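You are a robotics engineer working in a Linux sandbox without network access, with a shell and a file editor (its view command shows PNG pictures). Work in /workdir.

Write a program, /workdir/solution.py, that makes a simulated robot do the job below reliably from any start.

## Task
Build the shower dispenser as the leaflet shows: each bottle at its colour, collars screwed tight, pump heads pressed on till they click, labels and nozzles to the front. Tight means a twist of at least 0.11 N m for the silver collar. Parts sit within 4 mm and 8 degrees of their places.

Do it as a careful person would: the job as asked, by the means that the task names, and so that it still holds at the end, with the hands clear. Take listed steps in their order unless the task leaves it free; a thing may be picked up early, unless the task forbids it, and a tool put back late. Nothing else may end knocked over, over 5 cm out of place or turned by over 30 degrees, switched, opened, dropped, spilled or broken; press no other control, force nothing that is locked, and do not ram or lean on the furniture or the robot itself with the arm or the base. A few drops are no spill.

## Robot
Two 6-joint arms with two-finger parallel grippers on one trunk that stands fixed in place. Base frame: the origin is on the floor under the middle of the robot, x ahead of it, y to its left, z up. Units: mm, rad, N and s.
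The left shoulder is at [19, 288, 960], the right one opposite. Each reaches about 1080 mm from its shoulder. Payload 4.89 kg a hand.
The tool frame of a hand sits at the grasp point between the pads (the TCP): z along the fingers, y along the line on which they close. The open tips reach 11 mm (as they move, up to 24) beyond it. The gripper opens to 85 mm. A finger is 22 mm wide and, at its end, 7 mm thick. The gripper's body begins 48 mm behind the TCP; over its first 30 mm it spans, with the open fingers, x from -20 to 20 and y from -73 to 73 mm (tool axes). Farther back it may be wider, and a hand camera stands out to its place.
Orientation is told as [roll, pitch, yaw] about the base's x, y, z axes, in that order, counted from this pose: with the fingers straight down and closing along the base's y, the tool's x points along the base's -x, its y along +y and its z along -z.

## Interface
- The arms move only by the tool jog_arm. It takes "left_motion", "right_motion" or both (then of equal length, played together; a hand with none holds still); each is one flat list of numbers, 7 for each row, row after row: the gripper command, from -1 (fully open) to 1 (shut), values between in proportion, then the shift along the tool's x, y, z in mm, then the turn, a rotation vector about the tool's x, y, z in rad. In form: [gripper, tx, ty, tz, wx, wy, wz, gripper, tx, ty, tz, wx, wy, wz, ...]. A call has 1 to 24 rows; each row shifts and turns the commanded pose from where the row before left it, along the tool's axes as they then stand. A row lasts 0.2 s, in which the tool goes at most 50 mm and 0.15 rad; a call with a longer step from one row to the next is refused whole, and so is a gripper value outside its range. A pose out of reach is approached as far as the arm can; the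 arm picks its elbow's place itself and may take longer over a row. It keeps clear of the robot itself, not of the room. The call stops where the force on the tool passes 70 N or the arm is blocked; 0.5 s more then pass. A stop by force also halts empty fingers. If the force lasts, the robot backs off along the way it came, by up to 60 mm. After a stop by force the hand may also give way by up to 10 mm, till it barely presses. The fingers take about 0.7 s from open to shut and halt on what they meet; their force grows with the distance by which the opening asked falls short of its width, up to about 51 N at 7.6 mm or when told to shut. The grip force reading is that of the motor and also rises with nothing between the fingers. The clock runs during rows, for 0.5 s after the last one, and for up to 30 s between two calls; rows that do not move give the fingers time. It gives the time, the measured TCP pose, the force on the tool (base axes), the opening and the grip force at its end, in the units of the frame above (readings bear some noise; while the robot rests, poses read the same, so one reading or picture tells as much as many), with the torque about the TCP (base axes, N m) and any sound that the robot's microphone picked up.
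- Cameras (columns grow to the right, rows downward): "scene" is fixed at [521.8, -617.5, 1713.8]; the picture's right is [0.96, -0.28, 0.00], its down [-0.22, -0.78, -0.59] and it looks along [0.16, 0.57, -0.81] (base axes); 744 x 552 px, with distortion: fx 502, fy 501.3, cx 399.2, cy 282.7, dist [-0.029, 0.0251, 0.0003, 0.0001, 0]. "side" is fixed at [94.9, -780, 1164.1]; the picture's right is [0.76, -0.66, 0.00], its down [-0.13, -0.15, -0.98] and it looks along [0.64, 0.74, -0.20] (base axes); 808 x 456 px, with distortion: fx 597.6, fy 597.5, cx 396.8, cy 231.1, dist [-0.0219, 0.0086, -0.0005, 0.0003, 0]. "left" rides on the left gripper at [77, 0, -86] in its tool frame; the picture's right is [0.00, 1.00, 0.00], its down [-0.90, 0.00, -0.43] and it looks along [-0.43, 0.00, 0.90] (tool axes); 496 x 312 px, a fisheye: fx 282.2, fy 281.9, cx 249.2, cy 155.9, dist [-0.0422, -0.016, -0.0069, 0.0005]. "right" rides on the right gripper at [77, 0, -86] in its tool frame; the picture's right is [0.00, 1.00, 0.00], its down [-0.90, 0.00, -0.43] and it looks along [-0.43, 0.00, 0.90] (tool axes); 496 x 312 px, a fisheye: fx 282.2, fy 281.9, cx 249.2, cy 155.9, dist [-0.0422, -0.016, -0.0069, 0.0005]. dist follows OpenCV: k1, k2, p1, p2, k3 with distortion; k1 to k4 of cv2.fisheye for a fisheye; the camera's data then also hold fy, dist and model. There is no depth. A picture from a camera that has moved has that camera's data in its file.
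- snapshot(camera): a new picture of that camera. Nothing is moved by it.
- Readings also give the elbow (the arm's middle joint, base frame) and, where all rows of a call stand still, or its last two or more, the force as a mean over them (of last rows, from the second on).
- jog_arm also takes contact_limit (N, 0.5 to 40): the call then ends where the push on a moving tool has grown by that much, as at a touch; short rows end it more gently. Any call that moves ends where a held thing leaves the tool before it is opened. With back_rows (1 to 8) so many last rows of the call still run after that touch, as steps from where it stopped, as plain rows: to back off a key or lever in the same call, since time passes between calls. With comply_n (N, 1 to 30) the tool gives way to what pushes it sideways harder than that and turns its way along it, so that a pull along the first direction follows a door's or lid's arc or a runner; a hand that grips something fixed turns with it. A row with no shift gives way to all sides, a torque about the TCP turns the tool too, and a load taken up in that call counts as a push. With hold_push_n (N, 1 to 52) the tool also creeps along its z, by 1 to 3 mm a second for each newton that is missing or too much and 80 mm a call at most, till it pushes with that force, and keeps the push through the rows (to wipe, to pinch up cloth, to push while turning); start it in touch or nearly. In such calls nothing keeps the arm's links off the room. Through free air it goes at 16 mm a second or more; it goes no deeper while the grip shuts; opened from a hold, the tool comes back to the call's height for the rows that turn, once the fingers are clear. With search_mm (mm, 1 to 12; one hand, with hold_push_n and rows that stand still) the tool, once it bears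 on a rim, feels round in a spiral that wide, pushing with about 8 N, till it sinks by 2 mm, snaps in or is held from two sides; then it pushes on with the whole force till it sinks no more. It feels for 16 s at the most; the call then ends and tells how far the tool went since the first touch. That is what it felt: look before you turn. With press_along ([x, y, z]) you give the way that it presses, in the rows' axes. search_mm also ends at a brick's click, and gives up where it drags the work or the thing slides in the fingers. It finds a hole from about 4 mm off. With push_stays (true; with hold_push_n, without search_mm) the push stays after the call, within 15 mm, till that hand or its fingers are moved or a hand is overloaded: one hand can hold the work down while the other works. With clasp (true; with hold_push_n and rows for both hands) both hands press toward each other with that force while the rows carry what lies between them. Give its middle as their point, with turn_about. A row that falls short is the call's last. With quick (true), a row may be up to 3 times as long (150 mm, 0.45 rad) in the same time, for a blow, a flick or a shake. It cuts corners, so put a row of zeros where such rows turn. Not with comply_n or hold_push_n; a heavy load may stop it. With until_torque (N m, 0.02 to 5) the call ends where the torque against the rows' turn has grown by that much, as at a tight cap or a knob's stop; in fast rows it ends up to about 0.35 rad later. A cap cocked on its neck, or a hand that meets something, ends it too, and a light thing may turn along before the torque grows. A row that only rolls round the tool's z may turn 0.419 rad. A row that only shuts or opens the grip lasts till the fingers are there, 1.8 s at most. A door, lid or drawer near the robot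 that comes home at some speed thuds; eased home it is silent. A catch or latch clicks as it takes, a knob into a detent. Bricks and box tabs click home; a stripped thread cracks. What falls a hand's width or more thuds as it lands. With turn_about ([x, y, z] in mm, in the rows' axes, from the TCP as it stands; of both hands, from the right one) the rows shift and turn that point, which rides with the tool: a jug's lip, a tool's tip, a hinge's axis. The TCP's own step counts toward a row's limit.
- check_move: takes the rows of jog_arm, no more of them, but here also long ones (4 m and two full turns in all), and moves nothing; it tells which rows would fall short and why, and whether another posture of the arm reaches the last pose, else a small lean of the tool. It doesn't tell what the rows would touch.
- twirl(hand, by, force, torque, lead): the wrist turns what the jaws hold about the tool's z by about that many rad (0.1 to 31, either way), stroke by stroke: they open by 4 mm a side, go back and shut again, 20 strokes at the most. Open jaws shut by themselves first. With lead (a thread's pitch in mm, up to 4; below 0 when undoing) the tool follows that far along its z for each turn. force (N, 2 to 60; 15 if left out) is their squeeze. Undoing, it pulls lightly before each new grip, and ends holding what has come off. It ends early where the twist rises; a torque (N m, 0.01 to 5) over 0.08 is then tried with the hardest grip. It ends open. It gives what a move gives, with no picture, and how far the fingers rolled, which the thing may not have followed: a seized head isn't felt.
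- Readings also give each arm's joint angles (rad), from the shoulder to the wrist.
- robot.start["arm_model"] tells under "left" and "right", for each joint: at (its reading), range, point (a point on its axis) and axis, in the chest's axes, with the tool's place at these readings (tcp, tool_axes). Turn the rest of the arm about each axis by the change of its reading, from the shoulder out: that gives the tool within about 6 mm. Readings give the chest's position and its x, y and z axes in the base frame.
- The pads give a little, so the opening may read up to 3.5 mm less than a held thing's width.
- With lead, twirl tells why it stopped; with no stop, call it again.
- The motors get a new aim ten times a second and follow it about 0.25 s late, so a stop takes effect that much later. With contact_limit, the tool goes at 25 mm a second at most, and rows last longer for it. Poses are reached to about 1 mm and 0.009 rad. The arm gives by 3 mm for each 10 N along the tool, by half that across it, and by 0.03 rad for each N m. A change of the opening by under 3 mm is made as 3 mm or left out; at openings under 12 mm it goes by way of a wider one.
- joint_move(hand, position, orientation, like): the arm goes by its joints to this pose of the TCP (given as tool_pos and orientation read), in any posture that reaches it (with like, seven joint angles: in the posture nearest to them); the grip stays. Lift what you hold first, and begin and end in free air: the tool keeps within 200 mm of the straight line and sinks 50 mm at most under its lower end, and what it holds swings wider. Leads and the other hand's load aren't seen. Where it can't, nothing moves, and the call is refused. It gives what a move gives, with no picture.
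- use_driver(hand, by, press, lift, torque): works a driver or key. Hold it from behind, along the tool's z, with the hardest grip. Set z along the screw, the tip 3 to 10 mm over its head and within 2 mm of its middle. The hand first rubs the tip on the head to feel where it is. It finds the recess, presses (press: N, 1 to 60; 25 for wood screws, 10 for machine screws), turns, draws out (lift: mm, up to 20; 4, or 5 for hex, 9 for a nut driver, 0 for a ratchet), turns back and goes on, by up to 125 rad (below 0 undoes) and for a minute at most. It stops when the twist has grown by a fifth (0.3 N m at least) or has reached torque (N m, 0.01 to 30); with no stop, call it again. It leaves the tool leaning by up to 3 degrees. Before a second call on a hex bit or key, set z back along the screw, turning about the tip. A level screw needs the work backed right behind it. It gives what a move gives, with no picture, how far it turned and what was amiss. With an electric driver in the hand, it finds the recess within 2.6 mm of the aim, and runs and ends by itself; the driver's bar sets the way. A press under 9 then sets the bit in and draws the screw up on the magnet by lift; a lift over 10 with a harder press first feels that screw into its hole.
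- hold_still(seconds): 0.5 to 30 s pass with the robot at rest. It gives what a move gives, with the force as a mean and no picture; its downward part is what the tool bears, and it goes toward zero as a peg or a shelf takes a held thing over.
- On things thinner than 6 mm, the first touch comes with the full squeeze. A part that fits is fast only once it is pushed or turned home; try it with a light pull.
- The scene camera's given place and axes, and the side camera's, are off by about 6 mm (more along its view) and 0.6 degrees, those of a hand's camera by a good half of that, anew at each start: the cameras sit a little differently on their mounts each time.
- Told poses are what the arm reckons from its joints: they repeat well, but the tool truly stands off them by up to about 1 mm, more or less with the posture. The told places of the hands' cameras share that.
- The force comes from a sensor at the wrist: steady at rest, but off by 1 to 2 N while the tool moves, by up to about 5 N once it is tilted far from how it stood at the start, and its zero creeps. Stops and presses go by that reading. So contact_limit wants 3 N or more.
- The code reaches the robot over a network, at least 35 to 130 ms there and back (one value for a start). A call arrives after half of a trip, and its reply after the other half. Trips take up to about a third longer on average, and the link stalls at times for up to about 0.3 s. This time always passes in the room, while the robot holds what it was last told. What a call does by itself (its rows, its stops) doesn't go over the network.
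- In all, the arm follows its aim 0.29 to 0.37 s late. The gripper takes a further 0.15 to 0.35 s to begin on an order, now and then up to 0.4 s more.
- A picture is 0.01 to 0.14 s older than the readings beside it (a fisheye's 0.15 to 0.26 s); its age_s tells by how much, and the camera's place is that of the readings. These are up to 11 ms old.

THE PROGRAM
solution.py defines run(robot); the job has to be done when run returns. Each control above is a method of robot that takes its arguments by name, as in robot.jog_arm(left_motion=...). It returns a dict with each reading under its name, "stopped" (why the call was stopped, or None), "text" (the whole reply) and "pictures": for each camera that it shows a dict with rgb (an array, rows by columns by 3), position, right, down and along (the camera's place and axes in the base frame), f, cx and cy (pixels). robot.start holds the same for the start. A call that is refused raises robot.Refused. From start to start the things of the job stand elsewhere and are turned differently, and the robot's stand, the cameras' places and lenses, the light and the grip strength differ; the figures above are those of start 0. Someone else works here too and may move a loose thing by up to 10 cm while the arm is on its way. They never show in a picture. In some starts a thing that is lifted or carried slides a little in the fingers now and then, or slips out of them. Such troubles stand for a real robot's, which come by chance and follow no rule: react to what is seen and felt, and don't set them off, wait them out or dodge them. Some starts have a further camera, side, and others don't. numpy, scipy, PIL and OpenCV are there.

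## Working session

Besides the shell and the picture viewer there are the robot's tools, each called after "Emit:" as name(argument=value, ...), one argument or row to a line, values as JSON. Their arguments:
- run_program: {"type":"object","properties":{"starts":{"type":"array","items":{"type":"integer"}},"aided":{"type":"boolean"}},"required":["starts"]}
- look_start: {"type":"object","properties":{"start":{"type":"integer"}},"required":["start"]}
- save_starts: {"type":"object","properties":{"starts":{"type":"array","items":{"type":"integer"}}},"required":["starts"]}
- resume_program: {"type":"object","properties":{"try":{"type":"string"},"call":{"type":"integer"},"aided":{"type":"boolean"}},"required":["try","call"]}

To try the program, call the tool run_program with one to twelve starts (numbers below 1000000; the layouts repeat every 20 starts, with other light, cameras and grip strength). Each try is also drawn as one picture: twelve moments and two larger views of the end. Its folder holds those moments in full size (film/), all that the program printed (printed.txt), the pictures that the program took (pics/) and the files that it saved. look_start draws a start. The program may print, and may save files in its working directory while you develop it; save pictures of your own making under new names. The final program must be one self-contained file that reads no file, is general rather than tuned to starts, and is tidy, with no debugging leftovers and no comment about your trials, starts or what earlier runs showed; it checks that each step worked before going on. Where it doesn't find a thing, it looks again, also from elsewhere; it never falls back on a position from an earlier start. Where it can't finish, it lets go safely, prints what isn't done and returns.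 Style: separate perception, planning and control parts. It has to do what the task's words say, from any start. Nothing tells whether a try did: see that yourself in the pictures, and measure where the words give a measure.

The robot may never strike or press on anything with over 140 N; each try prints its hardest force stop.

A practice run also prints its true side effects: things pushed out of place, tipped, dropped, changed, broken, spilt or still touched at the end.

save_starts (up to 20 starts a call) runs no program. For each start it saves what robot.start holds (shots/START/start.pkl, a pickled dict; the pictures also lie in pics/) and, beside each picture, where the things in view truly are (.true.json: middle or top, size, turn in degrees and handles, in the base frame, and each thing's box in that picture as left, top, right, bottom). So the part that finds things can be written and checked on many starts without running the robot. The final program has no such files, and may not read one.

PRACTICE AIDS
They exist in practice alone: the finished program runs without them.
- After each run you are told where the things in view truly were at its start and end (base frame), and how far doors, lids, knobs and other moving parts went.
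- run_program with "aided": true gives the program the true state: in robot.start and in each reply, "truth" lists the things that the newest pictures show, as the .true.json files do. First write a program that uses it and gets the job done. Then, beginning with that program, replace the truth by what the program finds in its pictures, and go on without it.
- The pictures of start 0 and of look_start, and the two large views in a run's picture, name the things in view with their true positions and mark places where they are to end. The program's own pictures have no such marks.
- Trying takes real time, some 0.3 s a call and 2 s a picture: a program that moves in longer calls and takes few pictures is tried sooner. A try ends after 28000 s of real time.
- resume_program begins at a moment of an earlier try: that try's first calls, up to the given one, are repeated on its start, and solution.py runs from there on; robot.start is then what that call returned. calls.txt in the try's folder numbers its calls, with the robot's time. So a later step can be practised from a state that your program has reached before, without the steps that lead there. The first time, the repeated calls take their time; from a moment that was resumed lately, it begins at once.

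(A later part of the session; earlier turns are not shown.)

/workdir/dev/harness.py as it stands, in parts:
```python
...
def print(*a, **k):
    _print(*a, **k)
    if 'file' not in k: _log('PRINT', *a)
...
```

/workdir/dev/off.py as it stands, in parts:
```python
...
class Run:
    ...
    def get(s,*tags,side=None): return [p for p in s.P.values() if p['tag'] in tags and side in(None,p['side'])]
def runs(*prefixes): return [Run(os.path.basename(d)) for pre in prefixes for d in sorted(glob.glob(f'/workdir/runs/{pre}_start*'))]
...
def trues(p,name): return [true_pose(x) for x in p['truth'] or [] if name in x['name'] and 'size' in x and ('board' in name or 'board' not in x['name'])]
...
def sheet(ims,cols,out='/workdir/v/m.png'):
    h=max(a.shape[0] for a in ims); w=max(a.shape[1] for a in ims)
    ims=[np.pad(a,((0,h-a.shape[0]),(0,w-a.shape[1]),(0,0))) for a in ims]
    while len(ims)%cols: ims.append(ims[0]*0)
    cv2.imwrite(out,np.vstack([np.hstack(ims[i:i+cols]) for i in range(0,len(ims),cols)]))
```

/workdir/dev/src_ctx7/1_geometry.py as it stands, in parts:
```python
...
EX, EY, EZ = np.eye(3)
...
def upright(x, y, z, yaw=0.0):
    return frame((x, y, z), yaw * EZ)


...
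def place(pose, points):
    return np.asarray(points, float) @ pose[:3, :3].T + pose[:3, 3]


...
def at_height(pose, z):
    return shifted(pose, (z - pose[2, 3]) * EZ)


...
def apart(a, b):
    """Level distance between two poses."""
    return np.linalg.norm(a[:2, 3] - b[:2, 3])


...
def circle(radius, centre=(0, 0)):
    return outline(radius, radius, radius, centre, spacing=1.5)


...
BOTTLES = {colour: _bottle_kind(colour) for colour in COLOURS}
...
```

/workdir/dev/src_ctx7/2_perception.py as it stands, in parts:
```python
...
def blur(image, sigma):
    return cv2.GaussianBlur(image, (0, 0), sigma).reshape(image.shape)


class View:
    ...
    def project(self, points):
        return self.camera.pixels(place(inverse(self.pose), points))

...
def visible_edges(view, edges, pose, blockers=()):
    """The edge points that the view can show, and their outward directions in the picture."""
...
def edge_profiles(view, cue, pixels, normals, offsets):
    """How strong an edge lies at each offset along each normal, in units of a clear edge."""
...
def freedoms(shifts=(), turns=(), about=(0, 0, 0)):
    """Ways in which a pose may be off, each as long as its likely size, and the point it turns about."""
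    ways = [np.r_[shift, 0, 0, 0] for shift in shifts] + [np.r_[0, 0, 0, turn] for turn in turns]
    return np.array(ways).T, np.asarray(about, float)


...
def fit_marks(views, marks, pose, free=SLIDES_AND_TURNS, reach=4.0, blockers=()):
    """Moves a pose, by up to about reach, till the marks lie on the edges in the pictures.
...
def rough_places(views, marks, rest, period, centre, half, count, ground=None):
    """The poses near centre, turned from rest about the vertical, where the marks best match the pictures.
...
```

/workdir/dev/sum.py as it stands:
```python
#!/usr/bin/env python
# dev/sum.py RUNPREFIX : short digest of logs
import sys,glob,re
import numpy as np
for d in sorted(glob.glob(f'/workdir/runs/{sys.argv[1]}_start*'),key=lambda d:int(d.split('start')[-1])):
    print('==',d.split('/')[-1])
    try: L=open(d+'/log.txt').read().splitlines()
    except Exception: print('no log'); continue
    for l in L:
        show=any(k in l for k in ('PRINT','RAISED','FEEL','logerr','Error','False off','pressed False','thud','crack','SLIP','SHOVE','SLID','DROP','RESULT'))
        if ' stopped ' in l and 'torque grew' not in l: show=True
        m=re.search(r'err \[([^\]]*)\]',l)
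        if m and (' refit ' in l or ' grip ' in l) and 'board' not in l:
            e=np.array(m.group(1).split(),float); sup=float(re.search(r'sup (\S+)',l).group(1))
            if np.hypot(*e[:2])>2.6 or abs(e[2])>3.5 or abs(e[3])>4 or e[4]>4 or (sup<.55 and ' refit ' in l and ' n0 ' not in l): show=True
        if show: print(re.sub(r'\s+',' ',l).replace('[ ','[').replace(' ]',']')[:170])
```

Emit:
run_program(
  starts=[75,76,77,78,79,80,81,82],
  aided=true,
)

```text
start 75: the program ran to its end; ended at 469 s after 205 calls; force stops 0; side effects: none; picture: runs/020_start75/film.png
truly, at the start (base frame, mm): dispenser caddy middle [681.0, -18.0, 857.0], turned -113.0 degrees; green shampoo bottle middle [721.0, 183.0, 899.0], turned -86.0 degrees; white pump middle [755.0, -213.0, 906.0], turned -93.0 degrees; purple conditioner bottle middle [709.0, 342.0, 899.0], turned -86.0 degrees; white pump middle [750.0, -293.0, 906.0], turned -93.0 degrees; orange body wash bottle middle [715.0, 263.0, 899.0], turned -86.0 degrees; white pump middle [745.0, -372.0, 906.0], turned -93.0 degrees; black lock plate middle [625.0, 256.0, 857.0], turned -86.0 degrees; silver collar middle [698.0, -209.0, 855.0], turned -93.0 degrees; black pump head middle [638.0, -207.0, 856.0], turned -3.0 degrees; silver collar middle [693.0, -289.0, 855.0], turned -93.0 degrees; black pump head middle [633.0, -287.0, 856.0], turned -3.0 degrees; silver collar middle [688.0, -369.0, 855.0], turned -93.0 degrees; black pump head middle [628.0, -366.0, 856.0], turned -3.0 degrees; pump board middle [688.0, -289.0, 878.0], turned -93.0 degrees; bottle board middle [675.0, 260.0, 846.0], turned -86.0 degrees
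truly, at the end (base frame, mm): dispenser caddy middle [743.0, -26.0, 857.0], turned -91.0 degrees; green shampoo bottle middle [721.0, 183.0, 899.0], turned -86.0 degrees; white pump middle [755.0, -213.0, 906.0], turned -93.0 degrees; purple conditioner bottle middle [744.0, -27.0, 901.0], turned -91.0 degrees; white pump middle [750.0, -293.0, 906.0], turned -93.0 degrees; orange body wash bottle middle [715.0, 263.0, 899.0], turned -86.0 degrees; white pump middle [745.0, -372.0, 906.0], turned -93.0 degrees; black lock plate middle [625.0, 256.0, 857.0], turned -86.0 degrees; silver collar middle [698.0, -209.0, 855.0], turned -93.0 degrees; black pump head middle [638.0, -207.0, 856.0], turned -3.0 degrees; silver collar middle [693.0, -289.0, 855.0], turned -93.0 degrees; black pump head middle [633.0, -287.0, 856.0], turned -3.0 degrees; silver collar middle [688.0, -369.0, 855.0], turned -93.0 degrees; black pump head middle [628.0, -366.0, 856.0], turned -3.0 degrees; pump board middle [688.0, -289.0, 878.0], turned -93.0 degrees; bottle board middle [675.0, 260.0, 846.0], turned -86.0 degrees
truly, parts that move: make-up drawer slides from 0 (shut) to 360 (open) mm: 0 at the start, 0 to 0 on the way, 0 at the end; UV steriliser start button slides from 0 (shut) to 2 (open) mm: -0 at the start, -0 to -0 on the way, -0 at the end; UV steriliser lid turns from 0 (shut) to 105 (open) degrees: -0 at the start, -0 to -0 on the way, -0 at the end; heated roller set switch turns from 0 (shut) to 14 (open) degrees: -0 at the start, -0 to -0 on the way, -0 at the end
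Sliding the caddy back to make room.
Stopped: no orange bottle was found. Not done: the bottles, the lock plate, the pumps, the collars, the pump heads.
t 469 pics 84 real 530

start 76: the program ran to its end; ended at 809 s after 426 calls; force stops 0; side effects: none; picture: runs/020_start76/film.png
truly, at the start (base frame, mm): dispenser caddy middle [681.0, -61.0, 857.0], turned -34.0 degrees; green shampoo bottle middle [736.0, 168.0, 899.0], turned -83.0 degrees; white pump middle [758.0, -234.0, 906.0], turned -86.0 degrees; purple conditioner bottle middle [716.0, 327.0, 899.0], turned -83.0 degrees; white pump middle [763.0, -314.0, 906.0], turned -86.0 degrees; orange body wash bottle middle [726.0, 248.0, 899.0], turned -83.0 degrees; white pump middle [769.0, -394.0, 906.0], turned -86.0 degrees; black lock plate middle [637.0, 237.0, 857.0], turned -83.0 degrees; silver collar middle [701.0, -238.0, 855.0], turned -86.0 degrees; black pump head middle [641.0, -243.0, 856.0], turned 4.0 degrees; silver collar middle [707.0, -318.0, 855.0], turned -86.0 degrees; black pump head middle [647.0, -321.0, 856.0], turned 111.0 degrees; silver collar middle [712.0, -397.0, 855.0], turned -86.0 degrees; black pump head middle [633.0, -410.0, 856.0], turned -138.0 degrees; pump board middle [702.0, -318.0, 878.0], turned -86.0 degrees; wax pot's bail middle [875.0, -480.0, 899.0], turned to -0.0 degrees (shut 0.0, open 180.0)
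truly, at the end (base frame, mm): dispenser caddy middle [726.0, -46.0, 857.0], turned -79.0 degrees; green shampoo bottle middle [715.0, 13.0, 901.0], turned -81.0 degrees; white pump middle [714.0, 13.0, 921.0], turned -79.0 degrees; purple conditioner bottle middle [726.0, -45.0, 901.0], turned -80.0 degrees; white pump middle [727.0, -45.0, 921.0], turned -64.0 degrees; orange body wash bottle middle [738.0, -105.0, 901.0], turned -81.0 degrees; white pump middle [738.0, -106.0, 921.0], turned -84.0 degrees; black lock plate middle [725.0, -45.0, 935.0], turned -78.0 degrees; silver collar middle [715.0, 13.0, 950.0], turned -74.0 degrees; black pump head middle [704.0, 10.0, 978.0], turned -77.0 degrees; silver collar middle [726.0, -45.0, 950.0], turned -74.0 degrees; black pump head middle [715.0, -48.0, 978.0], turned -78.0 degrees; silver collar middle [738.0, -105.0, 950.0], turned -76.0 degrees; black pump head middle [727.0, -108.0, 978.0], turned -78.0 degrees; pump board middle [696.0, -324.0, 878.0], turned -86.0 degrees; bottle board middle [686.0, 243.0, 846.0], turned -83.0 degrees
truly, parts that move: wax pot's bail turns from 0 (shut) to 180 (open) degrees: -0 at the start, -0 to -0 on the way, -0 at the end; make-up drawer slides from 0 (shut) to 360 (open) mm: 0 at the start, 0 to 0 on the way, 0 at the end; UV steriliser start button slides from 0 (shut) to 2 (open) mm: -0 at the start, -0 to -0 on the way, -0 at the end; steamer nozzle turns from 0 (shut) to 30 (open) degrees: -0 at the start, -0 to -0 on the way, -0 at the end; nail drawer slides from 0 (shut) to 360 (open) mm: 0 at the start, 0 to 0 on the way, 0 at the end; heated roller set switch turns from 0 (shut) to 14 (open) degrees: -0 at the start, -0 to -0 on the way, -0 at the end
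The dispenser is built.
t 809 pics 82 real 1283

start 77: the program ran to its end; ended at 2280 s after 1136 calls; force stops 0; side effects: none; picture: runs/020_start77/film.png
truly, at the start (base frame, mm): dispenser caddy middle [680.0, 73.0, 857.0], turned -75.0 degrees; green shampoo bottle middle [731.0, 290.0, 899.0], turned -92.0 degrees; white pump middle [747.0, -115.0, 906.0], turned -90.0 degrees; purple conditioner bottle middle [737.0, 450.0, 899.0], turned -92.0 degrees; white pump middle [747.0, -195.0, 906.0], turned -90.0 degrees; orange body wash bottle middle [734.0, 370.0, 899.0], turned -92.0 degrees; white pump middle [747.0, -275.0, 906.0], turned -90.0 degrees; black lock plate middle [644.0, 373.0, 857.0], turned -92.0 degrees; silver collar middle [690.0, -116.0, 855.0], turned -90.0 degrees; black pump head middle [630.0, -117.0, 856.0], turned 0.0 degrees; silver collar middle [690.0, -196.0, 855.0], turned -90.0 degrees; black pump head middle [630.0, -197.0, 856.0], turned 0.0 degrees; silver collar middle [690.0, -276.0, 855.0], turned -90.0 degrees; black pump head middle [623.0, -268.0, 856.0], turned 67.0 degrees; pump board middle [685.0, -196.0, 878.0], turned -90.0 degrees; bottle board middle [694.0, 371.0, 846.0], turned -92.0 degrees
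truly, at the end (base frame, mm): dispenser caddy middle [702.0, 39.0, 857.0], turned -95.0 degrees; green shampoo bottle middle [707.0, 99.0, 901.0], turned -95.0 degrees; white pump middle [708.0, 99.0, 921.0], turned 139.0 degrees; purple conditioner bottle middle [701.0, 40.0, 901.0], turned -95.0 degrees; white pump middle [702.0, 40.0, 921.0], turned -101.0 degrees; orange body wash bottle middle [696.0, -21.0, 901.0], turned -95.0 degrees; white pump middle [696.0, -21.0, 921.0], turned -99.0 degrees; black lock plate middle [702.0, 40.0, 935.0], turned -95.0 degrees; silver collar middle [707.0, 99.0, 950.0], turned -62.0 degrees; black pump head middle [717.0, 111.0, 975.0], turned 141.0 degrees; silver collar middle [701.0, 40.0, 950.0], turned -93.0 degrees; black pump head middle [646.0, -159.0, 856.0], turned -130.0 degrees; silver collar middle [696.0, -21.0, 950.0], turned -91.0 degrees; black pump head middle [637.0, -261.0, 856.0], turned 62.0 degrees; bottle board middle [694.0, 371.0, 846.0], turned -92.0 degrees; pump board middle [706.0, -195.0, 878.0], turned -95.0 degrees
truly, parts that move: make-up drawer slides from 0 (shut) to 360 (open) mm: 0 at the start, 0 to 0 on the way, 0 at the end; UV steriliser start button slides from 0 (shut) to 2 (open) mm: -0 at the start, -0 to -0 on the way, -0 at the end; UV steriliser lid turns from 0 (shut) to 105 (open) degrees: -0 at the start, -0 to -0 on the way, -0 at the end; wax pot's bail turns from 0 (shut) to 180 (open) degrees: -0 at the start, -0 to -0 on the way, -0 at the end; steamer nozzle turns from 0 (shut) to 30 (open) degrees: -0 at the start, -0 to -0 on the way, -0 at the end; nail drawer slides from 0 (shut) to 360 (open) mm: 0 at the start, 0 to 0 on the way, 0 at the end
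Sliding the caddy into reach.
Starting anew: the pump is not where it was.
Starting anew: the collar is not where it was.
Starting anew: the collar is not where it was.
Starting anew: the pump head is not at its seat.
The pump head did not go home.
The pump head did not go home.
The pump head did not go home.
Starting anew: the pump head would not go home.
Setting the pump head down to take it anew.
The pump head did not go home.
The pump head did not go home.
The pump head did not go home.
Starting anew: the pump head would not go home.
Starting anew: the pump head could not be taken.
The pump head did not go home.
The pump head did not go home.
The pump head did not go home.
Starting anew: the pump head would not go home.
The pump head did not go home.
The pump head did not go home.
The pump head did not go home.
Starting anew: the pump head would not go home.
Starting anew: the pump head could not be taken.
The pump head did not go home.
The pump head did not go home.
The pump head did not go home.
Starting anew: the pump head would not go home.
The pump head did not go home.
The pump head did not go home.
The pump head did not go home.
Starting anew: the pump head would not go home.
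Starting anew: the pump head could not be taken.
Starting anew: the pump head could not be taken.
Stopped: a pump head could not be built in. Not done: the pump heads.
t 2280 pics 270 real 4024

start 78: the program ran to its end; ended at 1254 s after 598 calls; force stops 0; side effects: none; picture: runs/020_start78/film.png
truly, at the start (base frame, mm): dispenser caddy middle [755.0, 138.0, 857.0], turned -81.0 degrees; green shampoo bottle middle [773.0, 315.0, 899.0], turned -92.0 degrees; white pump middle [790.0, -61.0, 906.0], turned -85.0 degrees; purple conditioner bottle middle [796.0, 473.0, 899.0], turned 150.0 degrees; white pump middle [797.0, -141.0, 906.0], turned -85.0 degrees; orange body wash bottle middle [776.0, 394.0, 899.0], turned -92.0 degrees; white pump middle [804.0, -220.0, 906.0], turned -85.0 degrees; black lock plate middle [686.0, 398.0, 857.0], turned -92.0 degrees; silver collar middle [733.0, -66.0, 855.0], turned -85.0 degrees; black pump head middle [678.0, -65.0, 856.0], turned -60.0 degrees; silver collar middle [740.0, -146.0, 855.0], turned -85.0 degrees; black pump head middle [681.0, -152.0, 856.0], turned 5.0 degrees; silver collar middle [748.0, -225.0, 855.0], turned -85.0 degrees; black pump head middle [693.0, -241.0, 856.0], turned -105.0 degrees; bottle board middle [736.0, 396.0, 846.0], turned -92.0 degrees; pump board middle [735.0, -146.0, 878.0], turned -85.0 degrees
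truly, at the end (base frame, mm): dispenser caddy middle [713.0, 79.0, 857.0], turned -90.0 degrees; green shampoo bottle middle [712.0, 139.0, 901.0], turned -91.0 degrees; white pump middle [711.0, 139.0, 921.0], turned -68.0 degrees; purple conditioner bottle middle [714.0, 79.0, 901.0], turned -90.0 degrees; white pump middle [713.0, 79.0, 921.0], turned -88.0 degrees; orange body wash bottle middle [713.0, 19.0, 901.0], turned -92.0 degrees; white pump middle [714.0, 19.0, 921.0], turned -91.0 degrees; black lock plate middle [713.0, 80.0, 935.0], turned -90.0 degrees; silver collar middle [712.0, 139.0, 950.0], turned -84.0 degrees; black pump head middle [700.0, 139.0, 978.0], turned -90.0 degrees; silver collar middle [714.0, 79.0, 950.0], turned -152.0 degrees; black pump head middle [702.0, 79.0, 978.0], turned -89.0 degrees; silver collar middle [713.0, 19.0, 950.0], turned -52.0 degrees; black pump head middle [703.0, 19.0, 978.0], turned -88.0 degrees; bottle board middle [736.0, 396.0, 846.0], turned -92.0 degrees
truly, parts that move: make-up drawer slides from 0 (shut) to 360 (open) mm: 0 at the start, 0 to 0 on the way, 0 at the end; UV steriliser start button slides from 0 (shut) to 2 (open) mm: -0 at the start, -0 to -0 on the way, -0 at the end; UV steriliser lid turns from 0 (shut) to 105 (open) degrees: -0 at the start, -0 to -0 on the way, -0 at the end; wax pot's bail turns from 0 (shut) to 180 (open) degrees: -0 at the start, -0 to -0 on the way, -0 at the end; steamer nozzle turns from 0 (shut) to 30 (open) degrees: -0 at the start, -0 to -0 on the way, -0 at the end; nail drawer slides from 0 (shut) to 360 (open) mm: 0 at the start, 0 to 0 on the way, 0 at the end
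Starting anew: the caddy has been moved out of reach.
Sliding the caddy into reach.
Starting anew: the collar is not where it was.
Setting the collar down to take it anew.
Starting anew: the collar is not where it was.
Setting the collar down to take it anew.
Starting anew: the pump head is not where it was.
Starting anew: the pump head is not where it was.
Starting anew: the pump head is not where it was.
The dispenser is built.
t 1254 pics 139 real 1776

start 79: the program ran to its end; ended at 888 s after 442 calls; force stops 0; side effects: none; picture: runs/020_start79/film.png
truly, at the start (base frame, mm): dispenser caddy middle [639.0, 24.0, 857.0], turned 65.0 degrees; green shampoo bottle middle [675.0, 223.0, 899.0], turned -84.0 degrees; white pump middle [711.0, -159.0, 906.0], turned -90.0 degrees; purple conditioner bottle middle [640.0, 392.0, 899.0], turned 130.0 degrees; white pump middle [710.0, -239.0, 906.0], turned -90.0 degrees; orange body wash bottle middle [667.0, 302.0, 899.0], turned -84.0 degrees; white pump middle [710.0, -319.0, 906.0], turned -90.0 degrees; black lock plate middle [577.0, 293.0, 857.0], turned -84.0 degrees; silver collar middle [654.0, -159.0, 855.0], turned -90.0 degrees; black pump head middle [594.0, -160.0, 856.0], turned 0.0 degrees; silver collar middle [653.0, -239.0, 855.0], turned -90.0 degrees; black pump head middle [593.0, -240.0, 856.0], turned 0.0 degrees; silver collar middle [653.0, -319.0, 855.0], turned -90.0 degrees; black pump head middle [593.0, -320.0, 856.0], turned 0.0 degrees; pump board middle [648.0, -239.0, 878.0], turned -90.0 degrees; bottle board middle [627.0, 298.0, 846.0], turned -84.0 degrees
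truly, at the end (base frame, mm): dispenser caddy middle [713.0, 90.0, 857.0], turned -71.0 degrees; green shampoo bottle middle [693.0, 146.0, 901.0], turned -73.0 degrees; white pump middle [693.0, 147.0, 921.0], turned -72.0 degrees; purple conditioner bottle middle [713.0, 90.0, 901.0], turned -73.0 degrees; white pump middle [713.0, 91.0, 921.0], turned -86.0 degrees; orange body wash bottle middle [732.0, 34.0, 901.0], turned -74.0 degrees; white pump middle [733.0, 34.0, 921.0], turned -70.0 degrees; black lock plate middle [711.0, 91.0, 935.0], turned -71.0 degrees; silver collar middle [693.0, 146.0, 950.0], turned -71.0 degrees; black pump head middle [682.0, 143.0, 978.0], turned -68.0 degrees; silver collar middle [713.0, 90.0, 950.0], turned -71.0 degrees; black pump head middle [702.0, 87.0, 978.0], turned -69.0 degrees; silver collar middle [732.0, 34.0, 950.0], turned -70.0 degrees; black pump head middle [722.0, 30.0, 978.0], turned -69.0 degrees; bottle board middle [630.0, 316.0, 846.0], turned -80.0 degrees; pump board middle [648.0, -239.0, 878.0], turned -90.0 degrees
truly, parts that move: UV steriliser start button slides from 0 (shut) to 2 (open) mm: -0 at the start, -0 to -0 on the way, -0 at the end; UV steriliser lid turns from 0 (shut) to 105 (open) degrees: -0 at the start, -0 to -0 on the way, -0 at the end; make-up drawer slides from 0 (shut) to 360 (open) mm: 0 at the start, 0 to 0 on the way, 0 at the end; wax pot's bail turns from 0 (shut) to 180 (open) degrees: -0 at the start, -0 to -0 on the way, -0 at the end; steamer nozzle turns from 0 (shut) to 30 (open) degrees: -0 at the start, -0 to -0 on the way, -0 at the end; nail drawer slides from 0 (shut) to 360 (open) mm: 0 at the start, 0 to 0 on the way, 0 at the end
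The dispenser is built.
t 888 pics 88 real 1362

start 80: the program ran to its end; ended at 963 s after 450 calls; force stops 0; side effects: none; picture: runs/020_start80/film.png
truly, at the start (base frame, mm): dispenser caddy middle [703.0, -110.0, 857.0], turned 138.0 degrees; green shampoo bottle middle [740.0, 135.0, 899.0], turned -84.0 degrees; white pump middle [747.0, -275.0, 906.0], turned -90.0 degrees; purple conditioner bottle middle [722.0, 294.0, 899.0], turned -84.0 degrees; white pump middle [747.0, -355.0, 906.0], turned -90.0 degrees; orange body wash bottle middle [719.0, 230.0, 899.0], turned 89.0 degrees; white pump middle [747.0, -435.0, 906.0], turned -90.0 degrees; black lock plate middle [641.0, 204.0, 857.0], turned -84.0 degrees; silver collar middle [690.0, -275.0, 855.0], turned -90.0 degrees; black pump head middle [628.0, -295.0, 856.0], turned -6.0 degrees; silver collar middle [690.0, -355.0, 855.0], turned -90.0 degrees; black pump head middle [630.0, -356.0, 856.0], turned 0.0 degrees; silver collar middle [690.0, -435.0, 855.0], turned -90.0 degrees; black pump head middle [630.0, -436.0, 856.0], turned 0.0 degrees; pump board middle [685.0, -355.0, 878.0], turned -90.0 degrees; wax pot's bail middle [875.0, -530.0, 899.0], turned to -0.0 degrees (shut 0.0, open 180.0)
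truly, at the end (base frame, mm): dispenser caddy middle [808.0, -53.0, 857.0], turned -91.0 degrees; green shampoo bottle middle [808.0, 7.0, 901.0], turned -92.0 degrees; white pump middle [808.0, 6.0, 921.0], turned -97.0 degrees; purple conditioner bottle middle [809.0, -52.0, 901.0], turned -91.0 degrees; white pump middle [808.0, -51.0, 921.0], turned -91.0 degrees; orange body wash bottle middle [806.0, -113.0, 901.0], turned -92.0 degrees; white pump middle [806.0, -113.0, 921.0], turned -102.0 degrees; black lock plate middle [808.0, -52.0, 935.0], turned -91.0 degrees; silver collar middle [808.0, 7.0, 950.0], turned -90.0 degrees; black pump head middle [797.0, 6.0, 978.0], turned -89.0 degrees; silver collar middle [809.0, -52.0, 950.0], turned -87.0 degrees; black pump head middle [797.0, -51.0, 978.0], turned -91.0 degrees; silver collar middle [806.0, -113.0, 950.0], turned -89.0 degrees; black pump head middle [795.0, -113.0, 978.0], turned -90.0 degrees; pump board middle [683.0, -359.0, 878.0], turned -90.0 degrees; bottle board middle [691.0, 210.0, 846.0], turned -84.0 degrees
truly, parts that move: wax pot's bail turns from 0 (shut) to 180 (open) degrees: -0 at the start, -0 to -0 on the way, -0 at the end; make-up drawer slides from 0 (shut) to 360 (open) mm: 0 at the start, 0 to 0 on the way, 0 at the end; UV steriliser start button slides from 0 (shut) to 2 (open) mm: -0 at the start, -0 to -0 on the way, -0 at the end; UV steriliser lid turns from 0 (shut) to 105 (open) degrees: -0 at the start, -0 to -0 on the way, -0 at the end; heated roller set switch turns from 0 (shut) to 14 (open) degrees: -0 at the start, -0 to -0 on the way, -0 at the end; steamer nozzle turns from 0 (shut) to 30 (open) degrees: -0 at the start, -0 to -0 on the way, -0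 at the end; nail drawer slides from 0 (shut) to 360 (open) mm: 0 at the start, 0 to 0 on the way, 0 at the end
Starting anew: the pump head is not where it was.
The dispenser is built.
t 963 pics 99 real 1520

start 81: the program ran to its end; ended at 899 s after 441 calls; force stops 0; side effects: none; picture: runs/020_start81/film.png
truly, at the start (base frame, mm): dispenser caddy middle [723.0, 110.0, 857.0], turned -96.0 degrees; green shampoo bottle middle [793.0, 347.0, 899.0], turned -89.0 degrees; white pump middle [807.0, -79.0, 906.0], turned -96.0 degrees; purple conditioner bottle middle [789.0, 507.0, 899.0], turned -89.0 degrees; white pump middle [798.0, -158.0, 906.0], turned -96.0 degrees; orange body wash bottle middle [791.0, 427.0, 899.0], turned -89.0 degrees; white pump middle [790.0, -238.0, 906.0], turned -96.0 degrees; black lock plate middle [701.0, 425.0, 857.0], turned -89.0 degrees; silver collar middle [751.0, -73.0, 855.0], turned -96.0 degrees; black pump head middle [691.0, -67.0, 856.0], turned -6.0 degrees; silver collar middle [742.0, -152.0, 855.0], turned -96.0 degrees; black pump head middle [682.0, -147.0, 856.0], turned -6.0 degrees; silver collar middle [733.0, -232.0, 855.0], turned -96.0 degrees; black pump head middle [673.0, -226.0, 856.0], turned -6.0 degrees; bottle board middle [751.0, 426.0, 846.0], turned -89.0 degrees; pump board middle [737.0, -151.0, 878.0], turned -96.0 degrees
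truly, at the end (base frame, mm): dispenser caddy middle [679.0, 98.0, 857.0], turned -91.0 degrees; green shampoo bottle middle [679.0, 157.0, 901.0], turned -91.0 degrees; white pump middle [680.0, 158.0, 921.0], turned -113.0 degrees; purple conditioner bottle middle [679.0, 98.0, 901.0], turned -93.0 degrees; white pump middle [679.0, 98.0, 921.0], turned -102.0 degrees; orange body wash bottle middle [678.0, 38.0, 901.0], turned -93.0 degrees; white pump middle [678.0, 38.0, 921.0], turned -103.0 degrees; black lock plate middle [678.0, 99.0, 935.0], turned -91.0 degrees; silver collar middle [679.0, 157.0, 950.0], turned -96.0 degrees; black pump head middle [668.0, 157.0, 978.0], turned -87.0 degrees; silver collar middle [679.0, 98.0, 950.0], turned -103.0 degrees; black pump head middle [668.0, 98.0, 978.0], turned -89.0 degrees; silver collar middle [678.0, 38.0, 950.0], turned -104.0 degrees; black pump head middle [667.0, 38.0, 978.0], turned -90.0 degrees; bottle board middle [751.0, 426.0, 846.0], turned -89.0 degrees
truly, parts that move: UV steriliser start button slides from 0 (shut) to 2 (open) mm: -0 at the start, -0 to -0 on the way, -0 at the end; UV steriliser lid turns from 0 (shut) to 105 (open) degrees: -0 at the start, -0 to -0 on the way, -0 at the end; wax pot's bail turns from 0 (shut) to 180 (open) degrees: -0 at the start, -0 to -0 on the way, -0 at the end; steamer nozzle turns from 0 (shut) to 30 (open) degrees: -0 at the start, -0 to -0 on the way, -0 at the end; nail drawer slides from 0 (shut) to 360 (open) mm: 0 at the start, 0 to 0 on the way, 0 at the end
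Sliding the caddy into reach.
The dispenser is built.
t 899 pics 86 real 1461

start 82: the program ran to its end; ended at 1029 s after 518 calls; force stops 0; side effects: none; picture: runs/020_start82/film.png
truly, at the start (base frame, mm): dispenser caddy middle [642.0, 84.0, 857.0], turned -92.0 degrees; green shampoo bottle middle [679.0, 279.0, 899.0], turned -84.0 degrees; white pump middle [705.0, -139.0, 906.0], turned -92.0 degrees; purple conditioner bottle middle [668.0, 456.0, 899.0], turned -40.0 degrees; white pump middle [702.0, -219.0, 906.0], turned -92.0 degrees; orange body wash bottle middle [670.0, 358.0, 899.0], turned -84.0 degrees; white pump middle [699.0, -299.0, 906.0], turned -92.0 degrees; black lock plate middle [580.0, 348.0, 857.0], turned -84.0 degrees; silver collar middle [648.0, -136.0, 855.0], turned -92.0 degrees; black pump head middle [588.0, -135.0, 856.0], turned -2.0 degrees; silver collar middle [645.0, -216.0, 855.0], turned -92.0 degrees; black pump head middle [592.0, -221.0, 856.0], turned -84.0 degrees; silver collar middle [642.0, -296.0, 855.0], turned -92.0 degrees; black pump head middle [582.0, -295.0, 856.0], turned -2.0 degrees; pump board middle [640.0, -216.0, 878.0], turned -92.0 degrees; bottle board middle [630.0, 354.0, 846.0], turned -84.0 degrees
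truly, at the end (base frame, mm): dispenser caddy middle [618.0, 69.0, 857.0], turned -92.0 degrees; green shampoo bottle middle [620.0, 129.0, 901.0], turned -95.0 degrees; white pump middle [620.0, 129.0, 921.0], turned -94.0 degrees; purple conditioner bottle middle [618.0, 69.0, 901.0], turned -94.0 degrees; white pump middle [617.0, 69.0, 921.0], turned -101.0 degrees; orange body wash bottle middle [616.0, 9.0, 901.0], turned -95.0 degrees; white pump middle [616.0, 9.0, 921.0], turned -84.0 degrees; black lock plate middle [617.0, 70.0, 935.0], turned -92.0 degrees; silver collar middle [620.0, 129.0, 950.0], turned -13.0 degrees; black pump head middle [606.0, 69.0, 978.0], turned -92.0 degrees; silver collar middle [618.0, 69.0, 950.0], turned -90.0 degrees; black pump head middle [609.0, 129.0, 978.0], turned -92.0 degrees; silver collar middle [616.0, 9.0, 950.0], turned -97.0 degrees; black pump head middle [604.0, 9.0, 978.0], turned -92.0 degrees; bottle board middle [630.0, 354.0, 846.0], turned -84.0 degrees; pump board middle [644.0, -214.0, 878.0], turned -94.0 degrees
truly, parts that move: UV steriliser start button slides from 0 (shut) to 2 (open) mm: -0 at the start, -0 to -0 on the way, -0 at the end; make-up drawer slides from 0 (shut) to 360 (open) mm: 0 at the start, 0 to 0 on the way, 0 at the end; UV steriliser lid turns from 0 (shut) to 105 (open) degrees: -0 at the start, -0 to -0 on the way, -0 at the end; steamer nozzle turns from 0 (shut) to 30 (open) degrees: -0 at the start, -0 to -0 on the way, -0 at the end; wax pot's bail turns from 0 (shut) to 180 (open) degrees: -0 at the start, -0 to -0 on the way, -0 at the end; nail drawer slides from 0 (shut) to 360 (open) mm: 0 at the start, 0 to 0 on the way, 0 at the end
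Starting anew: the caddy has been moved out of reach.
Sliding the caddy into reach.
Starting anew: the pump head is not where it was.
Starting anew: the pump head is not where it was.
The dispenser is built.
t 1029 pics 113 real 1521
```

```bash
cd /workdir; cat dev/seg.py dev/show.py; python dev/sum.py 020 | awk '/^== /{p=($2=="020_start75")} p' | head -50
```

```text
#!/usr/bin/env python
# dev/seg.py RUN T0 T1 : log lines between two sim times
import sys,re
for l in open(f'/workdir/runs/{sys.argv[1]}/log.txt'):
    m=re.match(r'(\d+)s ',l)
    if m and int(sys.argv[2])<=int(m.group(1))<=int(sys.argv[3]) and ' roll ' not in l and not re.search(r'sight \S+( \S+)? \[\]',l):
        print(re.sub(r'\s+',' ',l).replace('[ ','[').replace(' ]',']')[:int(sys.argv[4]) if len(sys.argv)>4 else 170])
#!/usr/bin/env python
# dev/show.py RUN n n n ... : sheet of pictures
exec(open('/workdir/dev/off.py').read())
R=Run(sys.argv[1]); ims=[]
for n in map(int,sys.argv[2:]):
    p=R[n]; a=np.ascontiguousarray(p['rgb'][...,::-1])
    cv2.putText(a,f"{n} {p['tag'][-22:]} {p['t']:.0f}s",(4,14),0,.45,(0,255,255),1); ims.append(a)
    print(n,p['tcp'],'yaw',np.degrees(heading(p['tool'])).round(),'lean',np.degrees(lean(p['tool'])).round(),'w',p['w'])
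sheet(ims,3)
== 020_start75
82s FEEL caught at [0.3 -0.4 7.5] [-0.1 0.8 -6.6]
181s SHOVE to [748.3 -28.2 839.6] -92.0 from [661.4 -16.1 839.6]
218s #35 refit caddy sup 0.48 n667 d [-0.3 -0.7 0.] -0.7 err [-1.8 -59.8 1.6 -0.2 0.]
218s #35 refit caddy sup 0.49 n672 d [-0.7 1. 0.] -0.4 err [0.4 61.1 1.6 0.1 0.]
223s SLID [-5.7 2.8 0.] 1.0
223s SHOVE got [742.6 -25.4 839.6] -91.0 err [-0.4 0.6 1.6 -0. 0.]
333s PRINT Sliding the caddy back to make room.
347s #60 refit caddy sup 0.25 n226 d [-1.6 2.1 0.] -0.2 err [-83.3 12. 1.6 0.9 0.]
361s #63 refit caddy sup 0.47 n670 d [-0.3 0.5 0.] -0.8 err [-2.2 -60. 1.6 -0.3 0.]
361s #63 refit caddy sup 0.44 n653 d [1.3 -0.5 0.] -0.1 err [-0.5 60.7 1.6 0.5 0.]
365s SLID [11.1 -11.4 0.] -1.0
459s PRINT Stopped: no orange bottle was found. Not done: the bottles, the lock plate, the pumps, the collars, the pump heads.
```

```bash
cd /workdir && grep -n "sight\|took\|PRINT\|SHOVE\|SLID\|RAISED" runs/020_start75/log.txt | cut -c1-220 | head -60
```

```text
3:58s #12 sight green bottle ['[721.  183.  847.6] 4 t0 err [-0.   0.   1.6  0.4  0. ]']
4:58s #12 sight purple bottle []
5:58s #12 sight orange bottle []
6:58s #12 sight green bottle []
7:58s #12 sight purple bottle []
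8:58s #12 sight orange bottle []
13:76s took caddy w 72.0 yaw 67 lean 0 cost 1 at [680.3 -17.3 869.1]
17:104s #18 sight green bottle ['[720.8 182.2 847.6] 1 t0 err [-0.2 -0.8  1.6 -3.3  0. ]']
18:104s #18 sight purple bottle []
19:104s #18 sight orange bottle []
20:104s #18 sight lock plate ['[625.3 256.2 854.4] 94 t0 err [ 0.3  0.2 -0.6  0.1  0. ]']
21:115s #21 sight purple bottle []
22:129s #24 sight purple bottle ['[710.1 342.3 847.6] 5 t0 err [1.1 0.3 1.6 1.1 0. ]']
23:147s #27 sight purple bottle ['[709.  342.7 847.6] 7 t0 err [0.  0.7 1.6 2.5 0. ]']
26:161s took purple bottle w 45.2 yaw -86 lean 0 cost 1 at [710.1 341.4 932.1]
33:181s SHOVE to [748.3 -28.2 839.6] -92.0 from [661.4 -16.1 839.6]
38:223s SLID [-5.7  2.8  0. ] 1.0
39:223s SHOVE got [742.6 -25.4 839.6] -91.0 err [-0.4  0.6  1.6 -0.   0. ]
40:234s #38 sight orange bottle []
41:248s #41 sight orange bottle []
42:261s #44 sight orange bottle ['[715.8 261.9 845.7] 6 t1 err [ 0.8 -1.1 -0.3  2.   0. ]']
43:280s #47 sight orange bottle []
44:292s #50 sight orange bottle []
45:305s #53 sight orange bottle []
46:320s #56 sight orange bottle []
47:333s #59 sight orange bottle []
48:333s PRINT Sliding the caddy back to make room.
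53:365s SLID [ 11.1 -11.4   0. ] -1.0
54:376s #66 sight orange bottle []
55:389s #69 sight orange bottle []
56:403s #72 sight orange bottle []
57:417s #75 sight orange bottle []
58:431s #78 sight orange bottle []
59:446s #81 sight orange bottle []
60:459s #84 sight orange bottle []
61:459s PRINT Stopped: no orange bottle was found. Not done: the bottles, the lock plate, the pumps, the collars, the pump heads.
```

```bash
cd /workdir && cat dev/off.py; python dev/show.py 020_start75 16 17 18 42 43 44
```

```text
"""offline helpers"""
import pickle,glob,sys,time,os
exec(''.join(open(f).read() for f in sorted(glob.glob('/workdir/src/[123]*.py'))))
np.set_printoptions(precision=2,suppress=True,linewidth=200)
KINDS={k.name:k for k in [CADDY,PLATE,PUMP,COLLAR,HEAD,*BOTTLES.values()]}
class Run:
    def __init__(s,run):
        s.P={}; s.name=run; cams={}
        fs=sorted(glob.glob(f'/workdir/runs/{run}/[0-9]*.pkl'))
        for f in fs:
            p=pickle.load(open(f,'rb')); p['tag']=os.path.basename(f)[4:-4]; p['n']=int(os.path.basename(f)[:3]); p['tcp']=p['tool'][:3,3]; s.P[p['n']]=p; cams[p['side']]=p['cam']; p['run']=run
        for p in s.P.values():
            c=Camera.__new__(Camera); c.__dict__.update(cams[p['side']])
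            p['v']=View(c,p['rgb'],p['tool'],p['w'],p['held'] and (KINDS[p['held'][0]].solids,p['held'][1]))
    def __getitem__(s,n): return s.P[n]
    def get(s,*tags,side=None): return [p for p in s.P.values() if p['tag'] in tags and side in(None,p['side'])]
def runs(*prefixes): return [Run(os.path.basename(d)) for pre in prefixes for d in sorted(glob.glob(f'/workdir/runs/{pre}_start*'))]
def believed(p,name): return [T for n,T,c in p['parts'] if n==name]
def blockers_of(p,pose): return [(KINDS[n].solids,T) for n,T,c in p['parts'] if c!='Arm' and 3<np.linalg.norm((T-pose)[:3,3]) and apart(T,pose)<130]
def true_pose(x):
    a=np.radians(x['yaw']); c=np.array(x['centre'])
    if 'head' in x['name']: c=c+11.5*np.array([-np.sin(a),np.cos(a),0])
    return upright(c[0],c[1],x['foot_top_z'][0],a)
def trues(p,name): return [true_pose(x) for x in p['truth'] or [] if name in x['name'] and 'size' in x and ('board' in name or 'board' not in x['name'])]
def nearest(p,name,q=None):
    t=trues(p,name); q=p['tcp'] if q is None else q
    return min(t,key=lambda T:np.linalg.norm(T[:2,3]-q[:2])) if t else None
def err(T,U,sym=2*np.pi): return np.r_[(T-U)[:3,3],np.degrees((heading(T)-heading(U)+sym/2)%sym-sym/2)]
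def draw(v,items,sc=2,crop=None):
    a=cv2.resize(v.raw[...,::-1],None,fx=sc,fy=sc,interpolation=cv2.INTER_CUBIC); al=[]
    for sh,T in [(e,T) for k,T in items for e,_ in (k.marks if hasattr(k,'marks') else k)]:
        P,n=visible_edges(v,sh,T); uv=v.project(place(T,P)) if len(P) else np.zeros((0,2)); al.append(uv)
        for u in (uv+.5)*sc-.5: cv2.circle(a,(int(round(u[0])),int(round(u[1]))),1 if sc>3 else 0,(0,0,255),-1)
    if crop:
        al=np.vstack(al); c=((al.min(0)+al.max(0))/2*sc).astype(int) if len(al) else np.array(a.shape[1::-1])//2; h=crop*sc
        a=np.pad(a,((h,h),(h,h),(0,0)))[c[1]:c[1]+2*h,c[0]:c[0]+2*h]
    return np.ascontiguousarray(a)
def sheet(ims,cols,out='/workdir/v/m.png'):
    h=max(a.shape[0] for a in ims); w=max(a.shape[1] for a in ims)
    ims=[np.pad(a,((0,h-a.shape[0]),(0,w-a.shape[1]),(0,0))) for a in ims]
    while len(ims)%cols: ims.append(ims[0]*0)
    cv2.imwrite(out,np.vstack([np.hstack(ims[i:i+cols]) for i in range(0,len(ims),cols)]))
16 [ 656.7  261.4 1069.5] yaw -0.0 lean 0.0 w 85.2
17 [ 671.8  231.9 1070.2] yaw 52.0 lean 0.0 w 85.2
18 [ 670.4  292.  1069.3] yaw -52.0 lean 0.0 w 85.2
42 [ 637.2  430.8 1069.3] yaw -0.0 lean 0.0 w 85.2
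43 [ 650.9  400.1 1069.6] yaw 52.0 lean 0.0 w 85.2
44 [ 652.5  460.2 1069.3] yaw -52.0 lean 0.0 w 85.2
```

View /workdir/v/m.png

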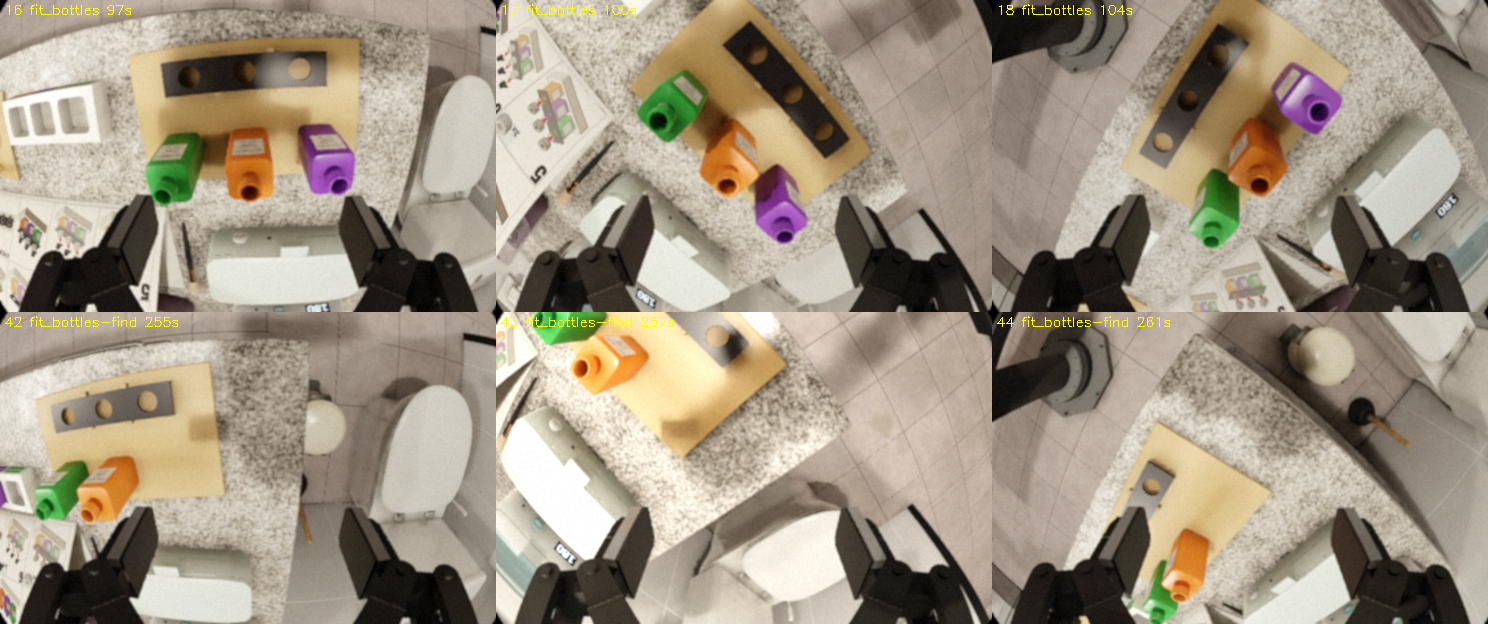

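```bash
cd /workdir && cat > dev/bot.py <<'E'
exec(open('/workdir/dev/off.py').read())
for r in runs(*sys.argv[1:]):
    ps=r.get('fit_bottles')[:3]
    if len(ps)<3 or not ps[0]['truth']: continue
    views=[p['v'] for p in ps]; s=r.name
    g=cv2.cvtColor(ps[0]['rgb'],cv2.COLOR_RGB2GRAY).astype(np.float32)
    s+=f" sharp {np.std(blur(g,.8)-blur(g,1.6))/np.std(blur(g,1.6)-blur(g,3.2)):.2f}"
    for c,kind in BOTTLES.items():
        T=trues(ps[0],c)
        if not T: continue
        T=at_height(T[0],ps[0]['counter']+8)
        f=fit_marks(views,kind.marks,T,reach=6.)
        parts=[fit_marks(views,[m],f.pose,freedoms([.01*EX]),reach=1.) for m in kind.marks]
        rp=rough_places(views,kind.marks,upright(0,0,T[2,3]),kind.period,ps[0]['boards'][0][:3,3] if ps[0]['side']=='left' else ps[0]['boards'][1][:3,3],(140,190),3)
        s+=f" | {c[0]} {f.support:.2f} (sil {parts[0].support:.2f} mouth {parts[1].support:.2f}) rough {min(apart(q,T) for q in rp):.0f}"
    print(s,flush=True)
E
python dev/bot.py 020 017 009
```

```text
020_start75 sharp 0.60 | g 0.62 (sil 0.67 mouth 0.88) rough 2 | p 0.57 (sil 0.60 mouth 0.96) rough 1 | o 0.58 (sil 0.62 mouth 0.58) rough 2
020_start76 sharp 0.77 | g 0.72 (sil 0.72 mouth 0.99) rough 1 | p 0.71 (sil 0.68 mouth 0.99) rough 1 | o 0.68 (sil 0.71 mouth 0.85) rough 2
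020_start77 sharp 0.74 | g 0.72 (sil 0.72 mouth 0.99) rough 1 | p 0.70 (sil 0.69 mouth 0.99) rough 0 | o 0.76 (sil 0.79 mouth 0.82) rough 1
020_start78 sharp 0.68 | g 0.75 (sil 0.77 mouth 1.00) rough 1 | p 0.82 (sil 0.88 mouth 0.92) rough 1 | o 0.67 (sil 0.70 mouth 0.84) rough 2
020_start79 sharp 0.71 | g 0.66 (sil 0.64 mouth 0.96) rough 2 | p 0.84 (sil 0.85 mouth 0.99) rough 1 | o 0.65 (sil 0.70 mouth 0.74) rough 1
020_start80 sharp 0.60 | g 0.63 (sil 0.66 mouth 0.92) rough 0 | p 0.56 (sil 0.56 mouth 0.81) rough 0 | o 0.66 (sil 0.72 mouth 0.79) rough 1
020_start81 sharp 0.83 | g 0.77 (sil 0.77 mouth 1.00) rough 0 | p 0.76 (sil 0.74 mouth 1.00) rough 1 | o 0.77 (sil 0.77 mouth 0.85) rough 1
020_start82 sharp 0.79 | g 0.72 (sil 0.71 mouth 0.97) rough 1 | p 0.78 (sil 0.76 mouth 1.00) rough 0 | o 0.68 (sil 0.71 mouth 0.72) rough 1
017_start59 sharp 0.75 | g 0.71 (sil 0.70 mouth 0.93) rough 2 | p 0.87 (sil 0.89 mouth 0.99) rough 1 | o 0.66 (sil 0.70 mouth 0.75) rough 1
017_start62 sharp 0.69 | g 0.68 (sil 0.68 mouth 0.82) rough 2 | p 0.70 (sil 0.73 mouth 0.96) rough 2 | o 0.67 (sil 0.71 mouth 0.62) rough 1
017_start64 sharp 0.74 | g 0.75 (sil 0.75 mouth 0.99) rough 0 | p 0.74 (sil 0.72 mouth 1.00) rough 1 | o 0.70 (sil 0.75 mouth 0.84) rough 2
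017_start65 sharp 0.73 | g 0.67 (sil 0.67 mouth 0.99) rough 1 | p 0.71 (sil 0.69 mouth 1.00) rough 0 | o 0.68 (sil 0.70 mouth 0.91) rough 1
017_start67 sharp 0.62 | g 0.62 (sil 0.67 mouth 0.98) rough 0 | p 0.60 (sil 0.61 mouth 0.95) rough 0 | o 0.69 (sil 0.75 mouth 0.59) rough 2
017_start68 sharp 0.71 | g 0.68 (sil 0.67 mouth 0.97) rough 1 | p 0.77 (sil 0.78 mouth 0.99) rough 1 | o 0.77 (sil 0.81 mouth 0.80) rough 1
017_start69 sharp 0.59 | g 0.65 (sil 0.70 mouth 0.92) rough 0 | p 0.75 (sil 0.80 mouth 0.84) rough 0 | o 0.65 (sil 0.71 mouth 0.59) rough 1
017_start70 sharp 0.77 | g 0.72 (sil 0.70 mouth 0.95) rough 1 | p 0.69 (sil 0.67 mouth 0.99) rough 0 | o 0.72 (sil 0.75 mouth 0.82) rough 1
017_start71 sharp 0.69 | g 0.69 (sil 0.68 mouth 0.96) rough 1 | p 0.66 (sil 0.65 mouth 1.00) rough 0 | o 0.68 (sil 0.72 mouth 0.78) rough 2
017_start72 sharp 0.71 | g 0.68 (sil 0.67 mouth 0.97) rough 1 | p 0.80 (sil 0.81 mouth 0.98) rough 1 | o 0.71 (sil 0.73 mouth 0.73) rough 1
017_start73 sharp 0.74 | g 0.70 (sil 0.70 mouth 0.94) rough 0 | p 0.75 (sil 0.76 mouth 0.95) rough 1 | o 0.70 (sil 0.73 mouth 0.64) rough 1
017_start74 sharp 0.63 | g 0.66 (sil 0.69 mouth 0.98) rough 1 | p 0.77 (sil 0.84 mouth 0.99) rough 0 | o 0.65 (sil 0.71 mouth 0.73) rough 0
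009_start41 sharp 0.68 | g 0.71 (sil 0.71 mouth 1.00) rough 2 | p 0.67 (sil 0.66 mouth 0.96) rough 1 | o 0.73 (sil 0.76 mouth 0.74) rough 1
009_start42 sharp 0.79 | g 0.76 (sil 0.75 mouth 0.98) rough 1 | p 0.82 (sil 0.81 mouth 1.00) rough 0 | o 0.75 (sil 0.76 mouth 0.91) rough 1
009_start43 sharp 0.74 | g 0.70 (sil 0.69 mouth 0.96) rough 1 | p 0.70 (sil 0.68 mouth 0.98) rough 0 | o 0.76 (sil 0.80 mouth 0.72) rough 2
009_start44 sharp 0.73 | g 0.68 (sil 0.66 mouth 0.91) rough 1 | p 0.69 (sil 0.68 mouth 0.94) rough 1 | o 0.77 (sil 0.83 mouth 0.72) rough 1
009_start45 sharp 0.79 | g 0.75 (sil 0.74 mouth 0.98) rough 0 | p 0.70 (sil 0.68 mouth 1.00) rough 2 | o 0.67 (sil 0.68 mouth 0.78) rough 3
009_start46 sharp 0.75 | g 0.72 (sil 0.75 mouth 1.00) rough 2 | p 0.70 (sil 0.72 mouth 0.96) rough 1 | o 0.67 (sil 0.71 mouth 0.74) rough 3
009_start47 sharp 0.84 | g 0.81 (sil 0.79 mouth 0.98) rough 1 | p 0.74 (sil 0.72 mouth 0.99) rough 1 | o 0.78 (sil 0.81 mouth 0.87) rough 1
009_start48 sharp 0.70 | g 0.65 (sil 0.66 mouth 0.98) rough 1 | p 0.77 (sil 0.79 mouth 0.98) rough 0 | o 0.76 (sil 0.79 mouth 0.86) rough 1
009_start49 sharp 0.73 | g 0.75 (sil 0.75 mouth 1.00) rough 2 | p 0.84 (sil 0.86 mouth 0.96) rough 1 | o 0.80 (sil 0.86 mouth 0.85) rough 1
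009_start50 sharp 0.82 | g 0.73 (sil 0.70 mouth 0.98) rough 1 | p 0.75 (sil 0.72 mouth 1.00) rough 1 | o 0.75 (sil 0.74 mouth 0.91) rough 0
```

```bash
cd /workdir && cat > /tmp/a.py <<'E'
exec(open('/workdir/dev/off.py').read())
ims=[]
for name in ('020_start75','020_start80','020_start81'):
    r=Run(name); ps=r.get('fit_bottles')[:3]; views=[p['v'] for p in ps]
    for c in ('purple','orange'):
        kind=BOTTLES[c]; T=at_height(trues(ps[0],c)[0],ps[0]['counter']+8)
        f=fit_marks(views,kind.marks,T,reach=6.)
        for v in views:
            sc=4; a=cv2.resize(v.raw[...,::-1],None,fx=sc,fy=sc,interpolation=cv2.INTER_CUBIC); al=[]
            for e,cue in kind.marks:
                P,n=visible_edges(v,e,f.pose)
                if not len(P): continue
                uv=v.project(place(f.pose,P)); al.append(uv); off=np.arange(-4,4.1,.25)
                pr=edge_profiles(v,cue,uv,n,off); k=pr.argmax(1)
                for u,nn,kk,m in zip(uv,n,k,pr.max(1)):
                    q=(u+.5)*sc-.5; q2=(u+nn*off[kk]+.5)*sc-.5
                    cv2.circle(a,(int(q[0]),int(q[1])),1,(255,255,255),-1)
                    cv2.circle(a,(int(q2[0]),int(q2[1])),1,(0,0,255) if m<.7 else (255,0,0),-1)
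            al=np.vstack(al); cc=((al.min(0)+al.max(0))/2*sc).astype(int); h=52*sc//1
            a=np.pad(a,((h,h),(h,h),(0,0)))[cc[1]:cc[1]+2*h,cc[0]+40:cc[0]+2*h-40]
            ims.append(np.ascontiguousarray(a))
sheet(ims,6)
E
python /tmp/a.py
```

```text
(no output)
```

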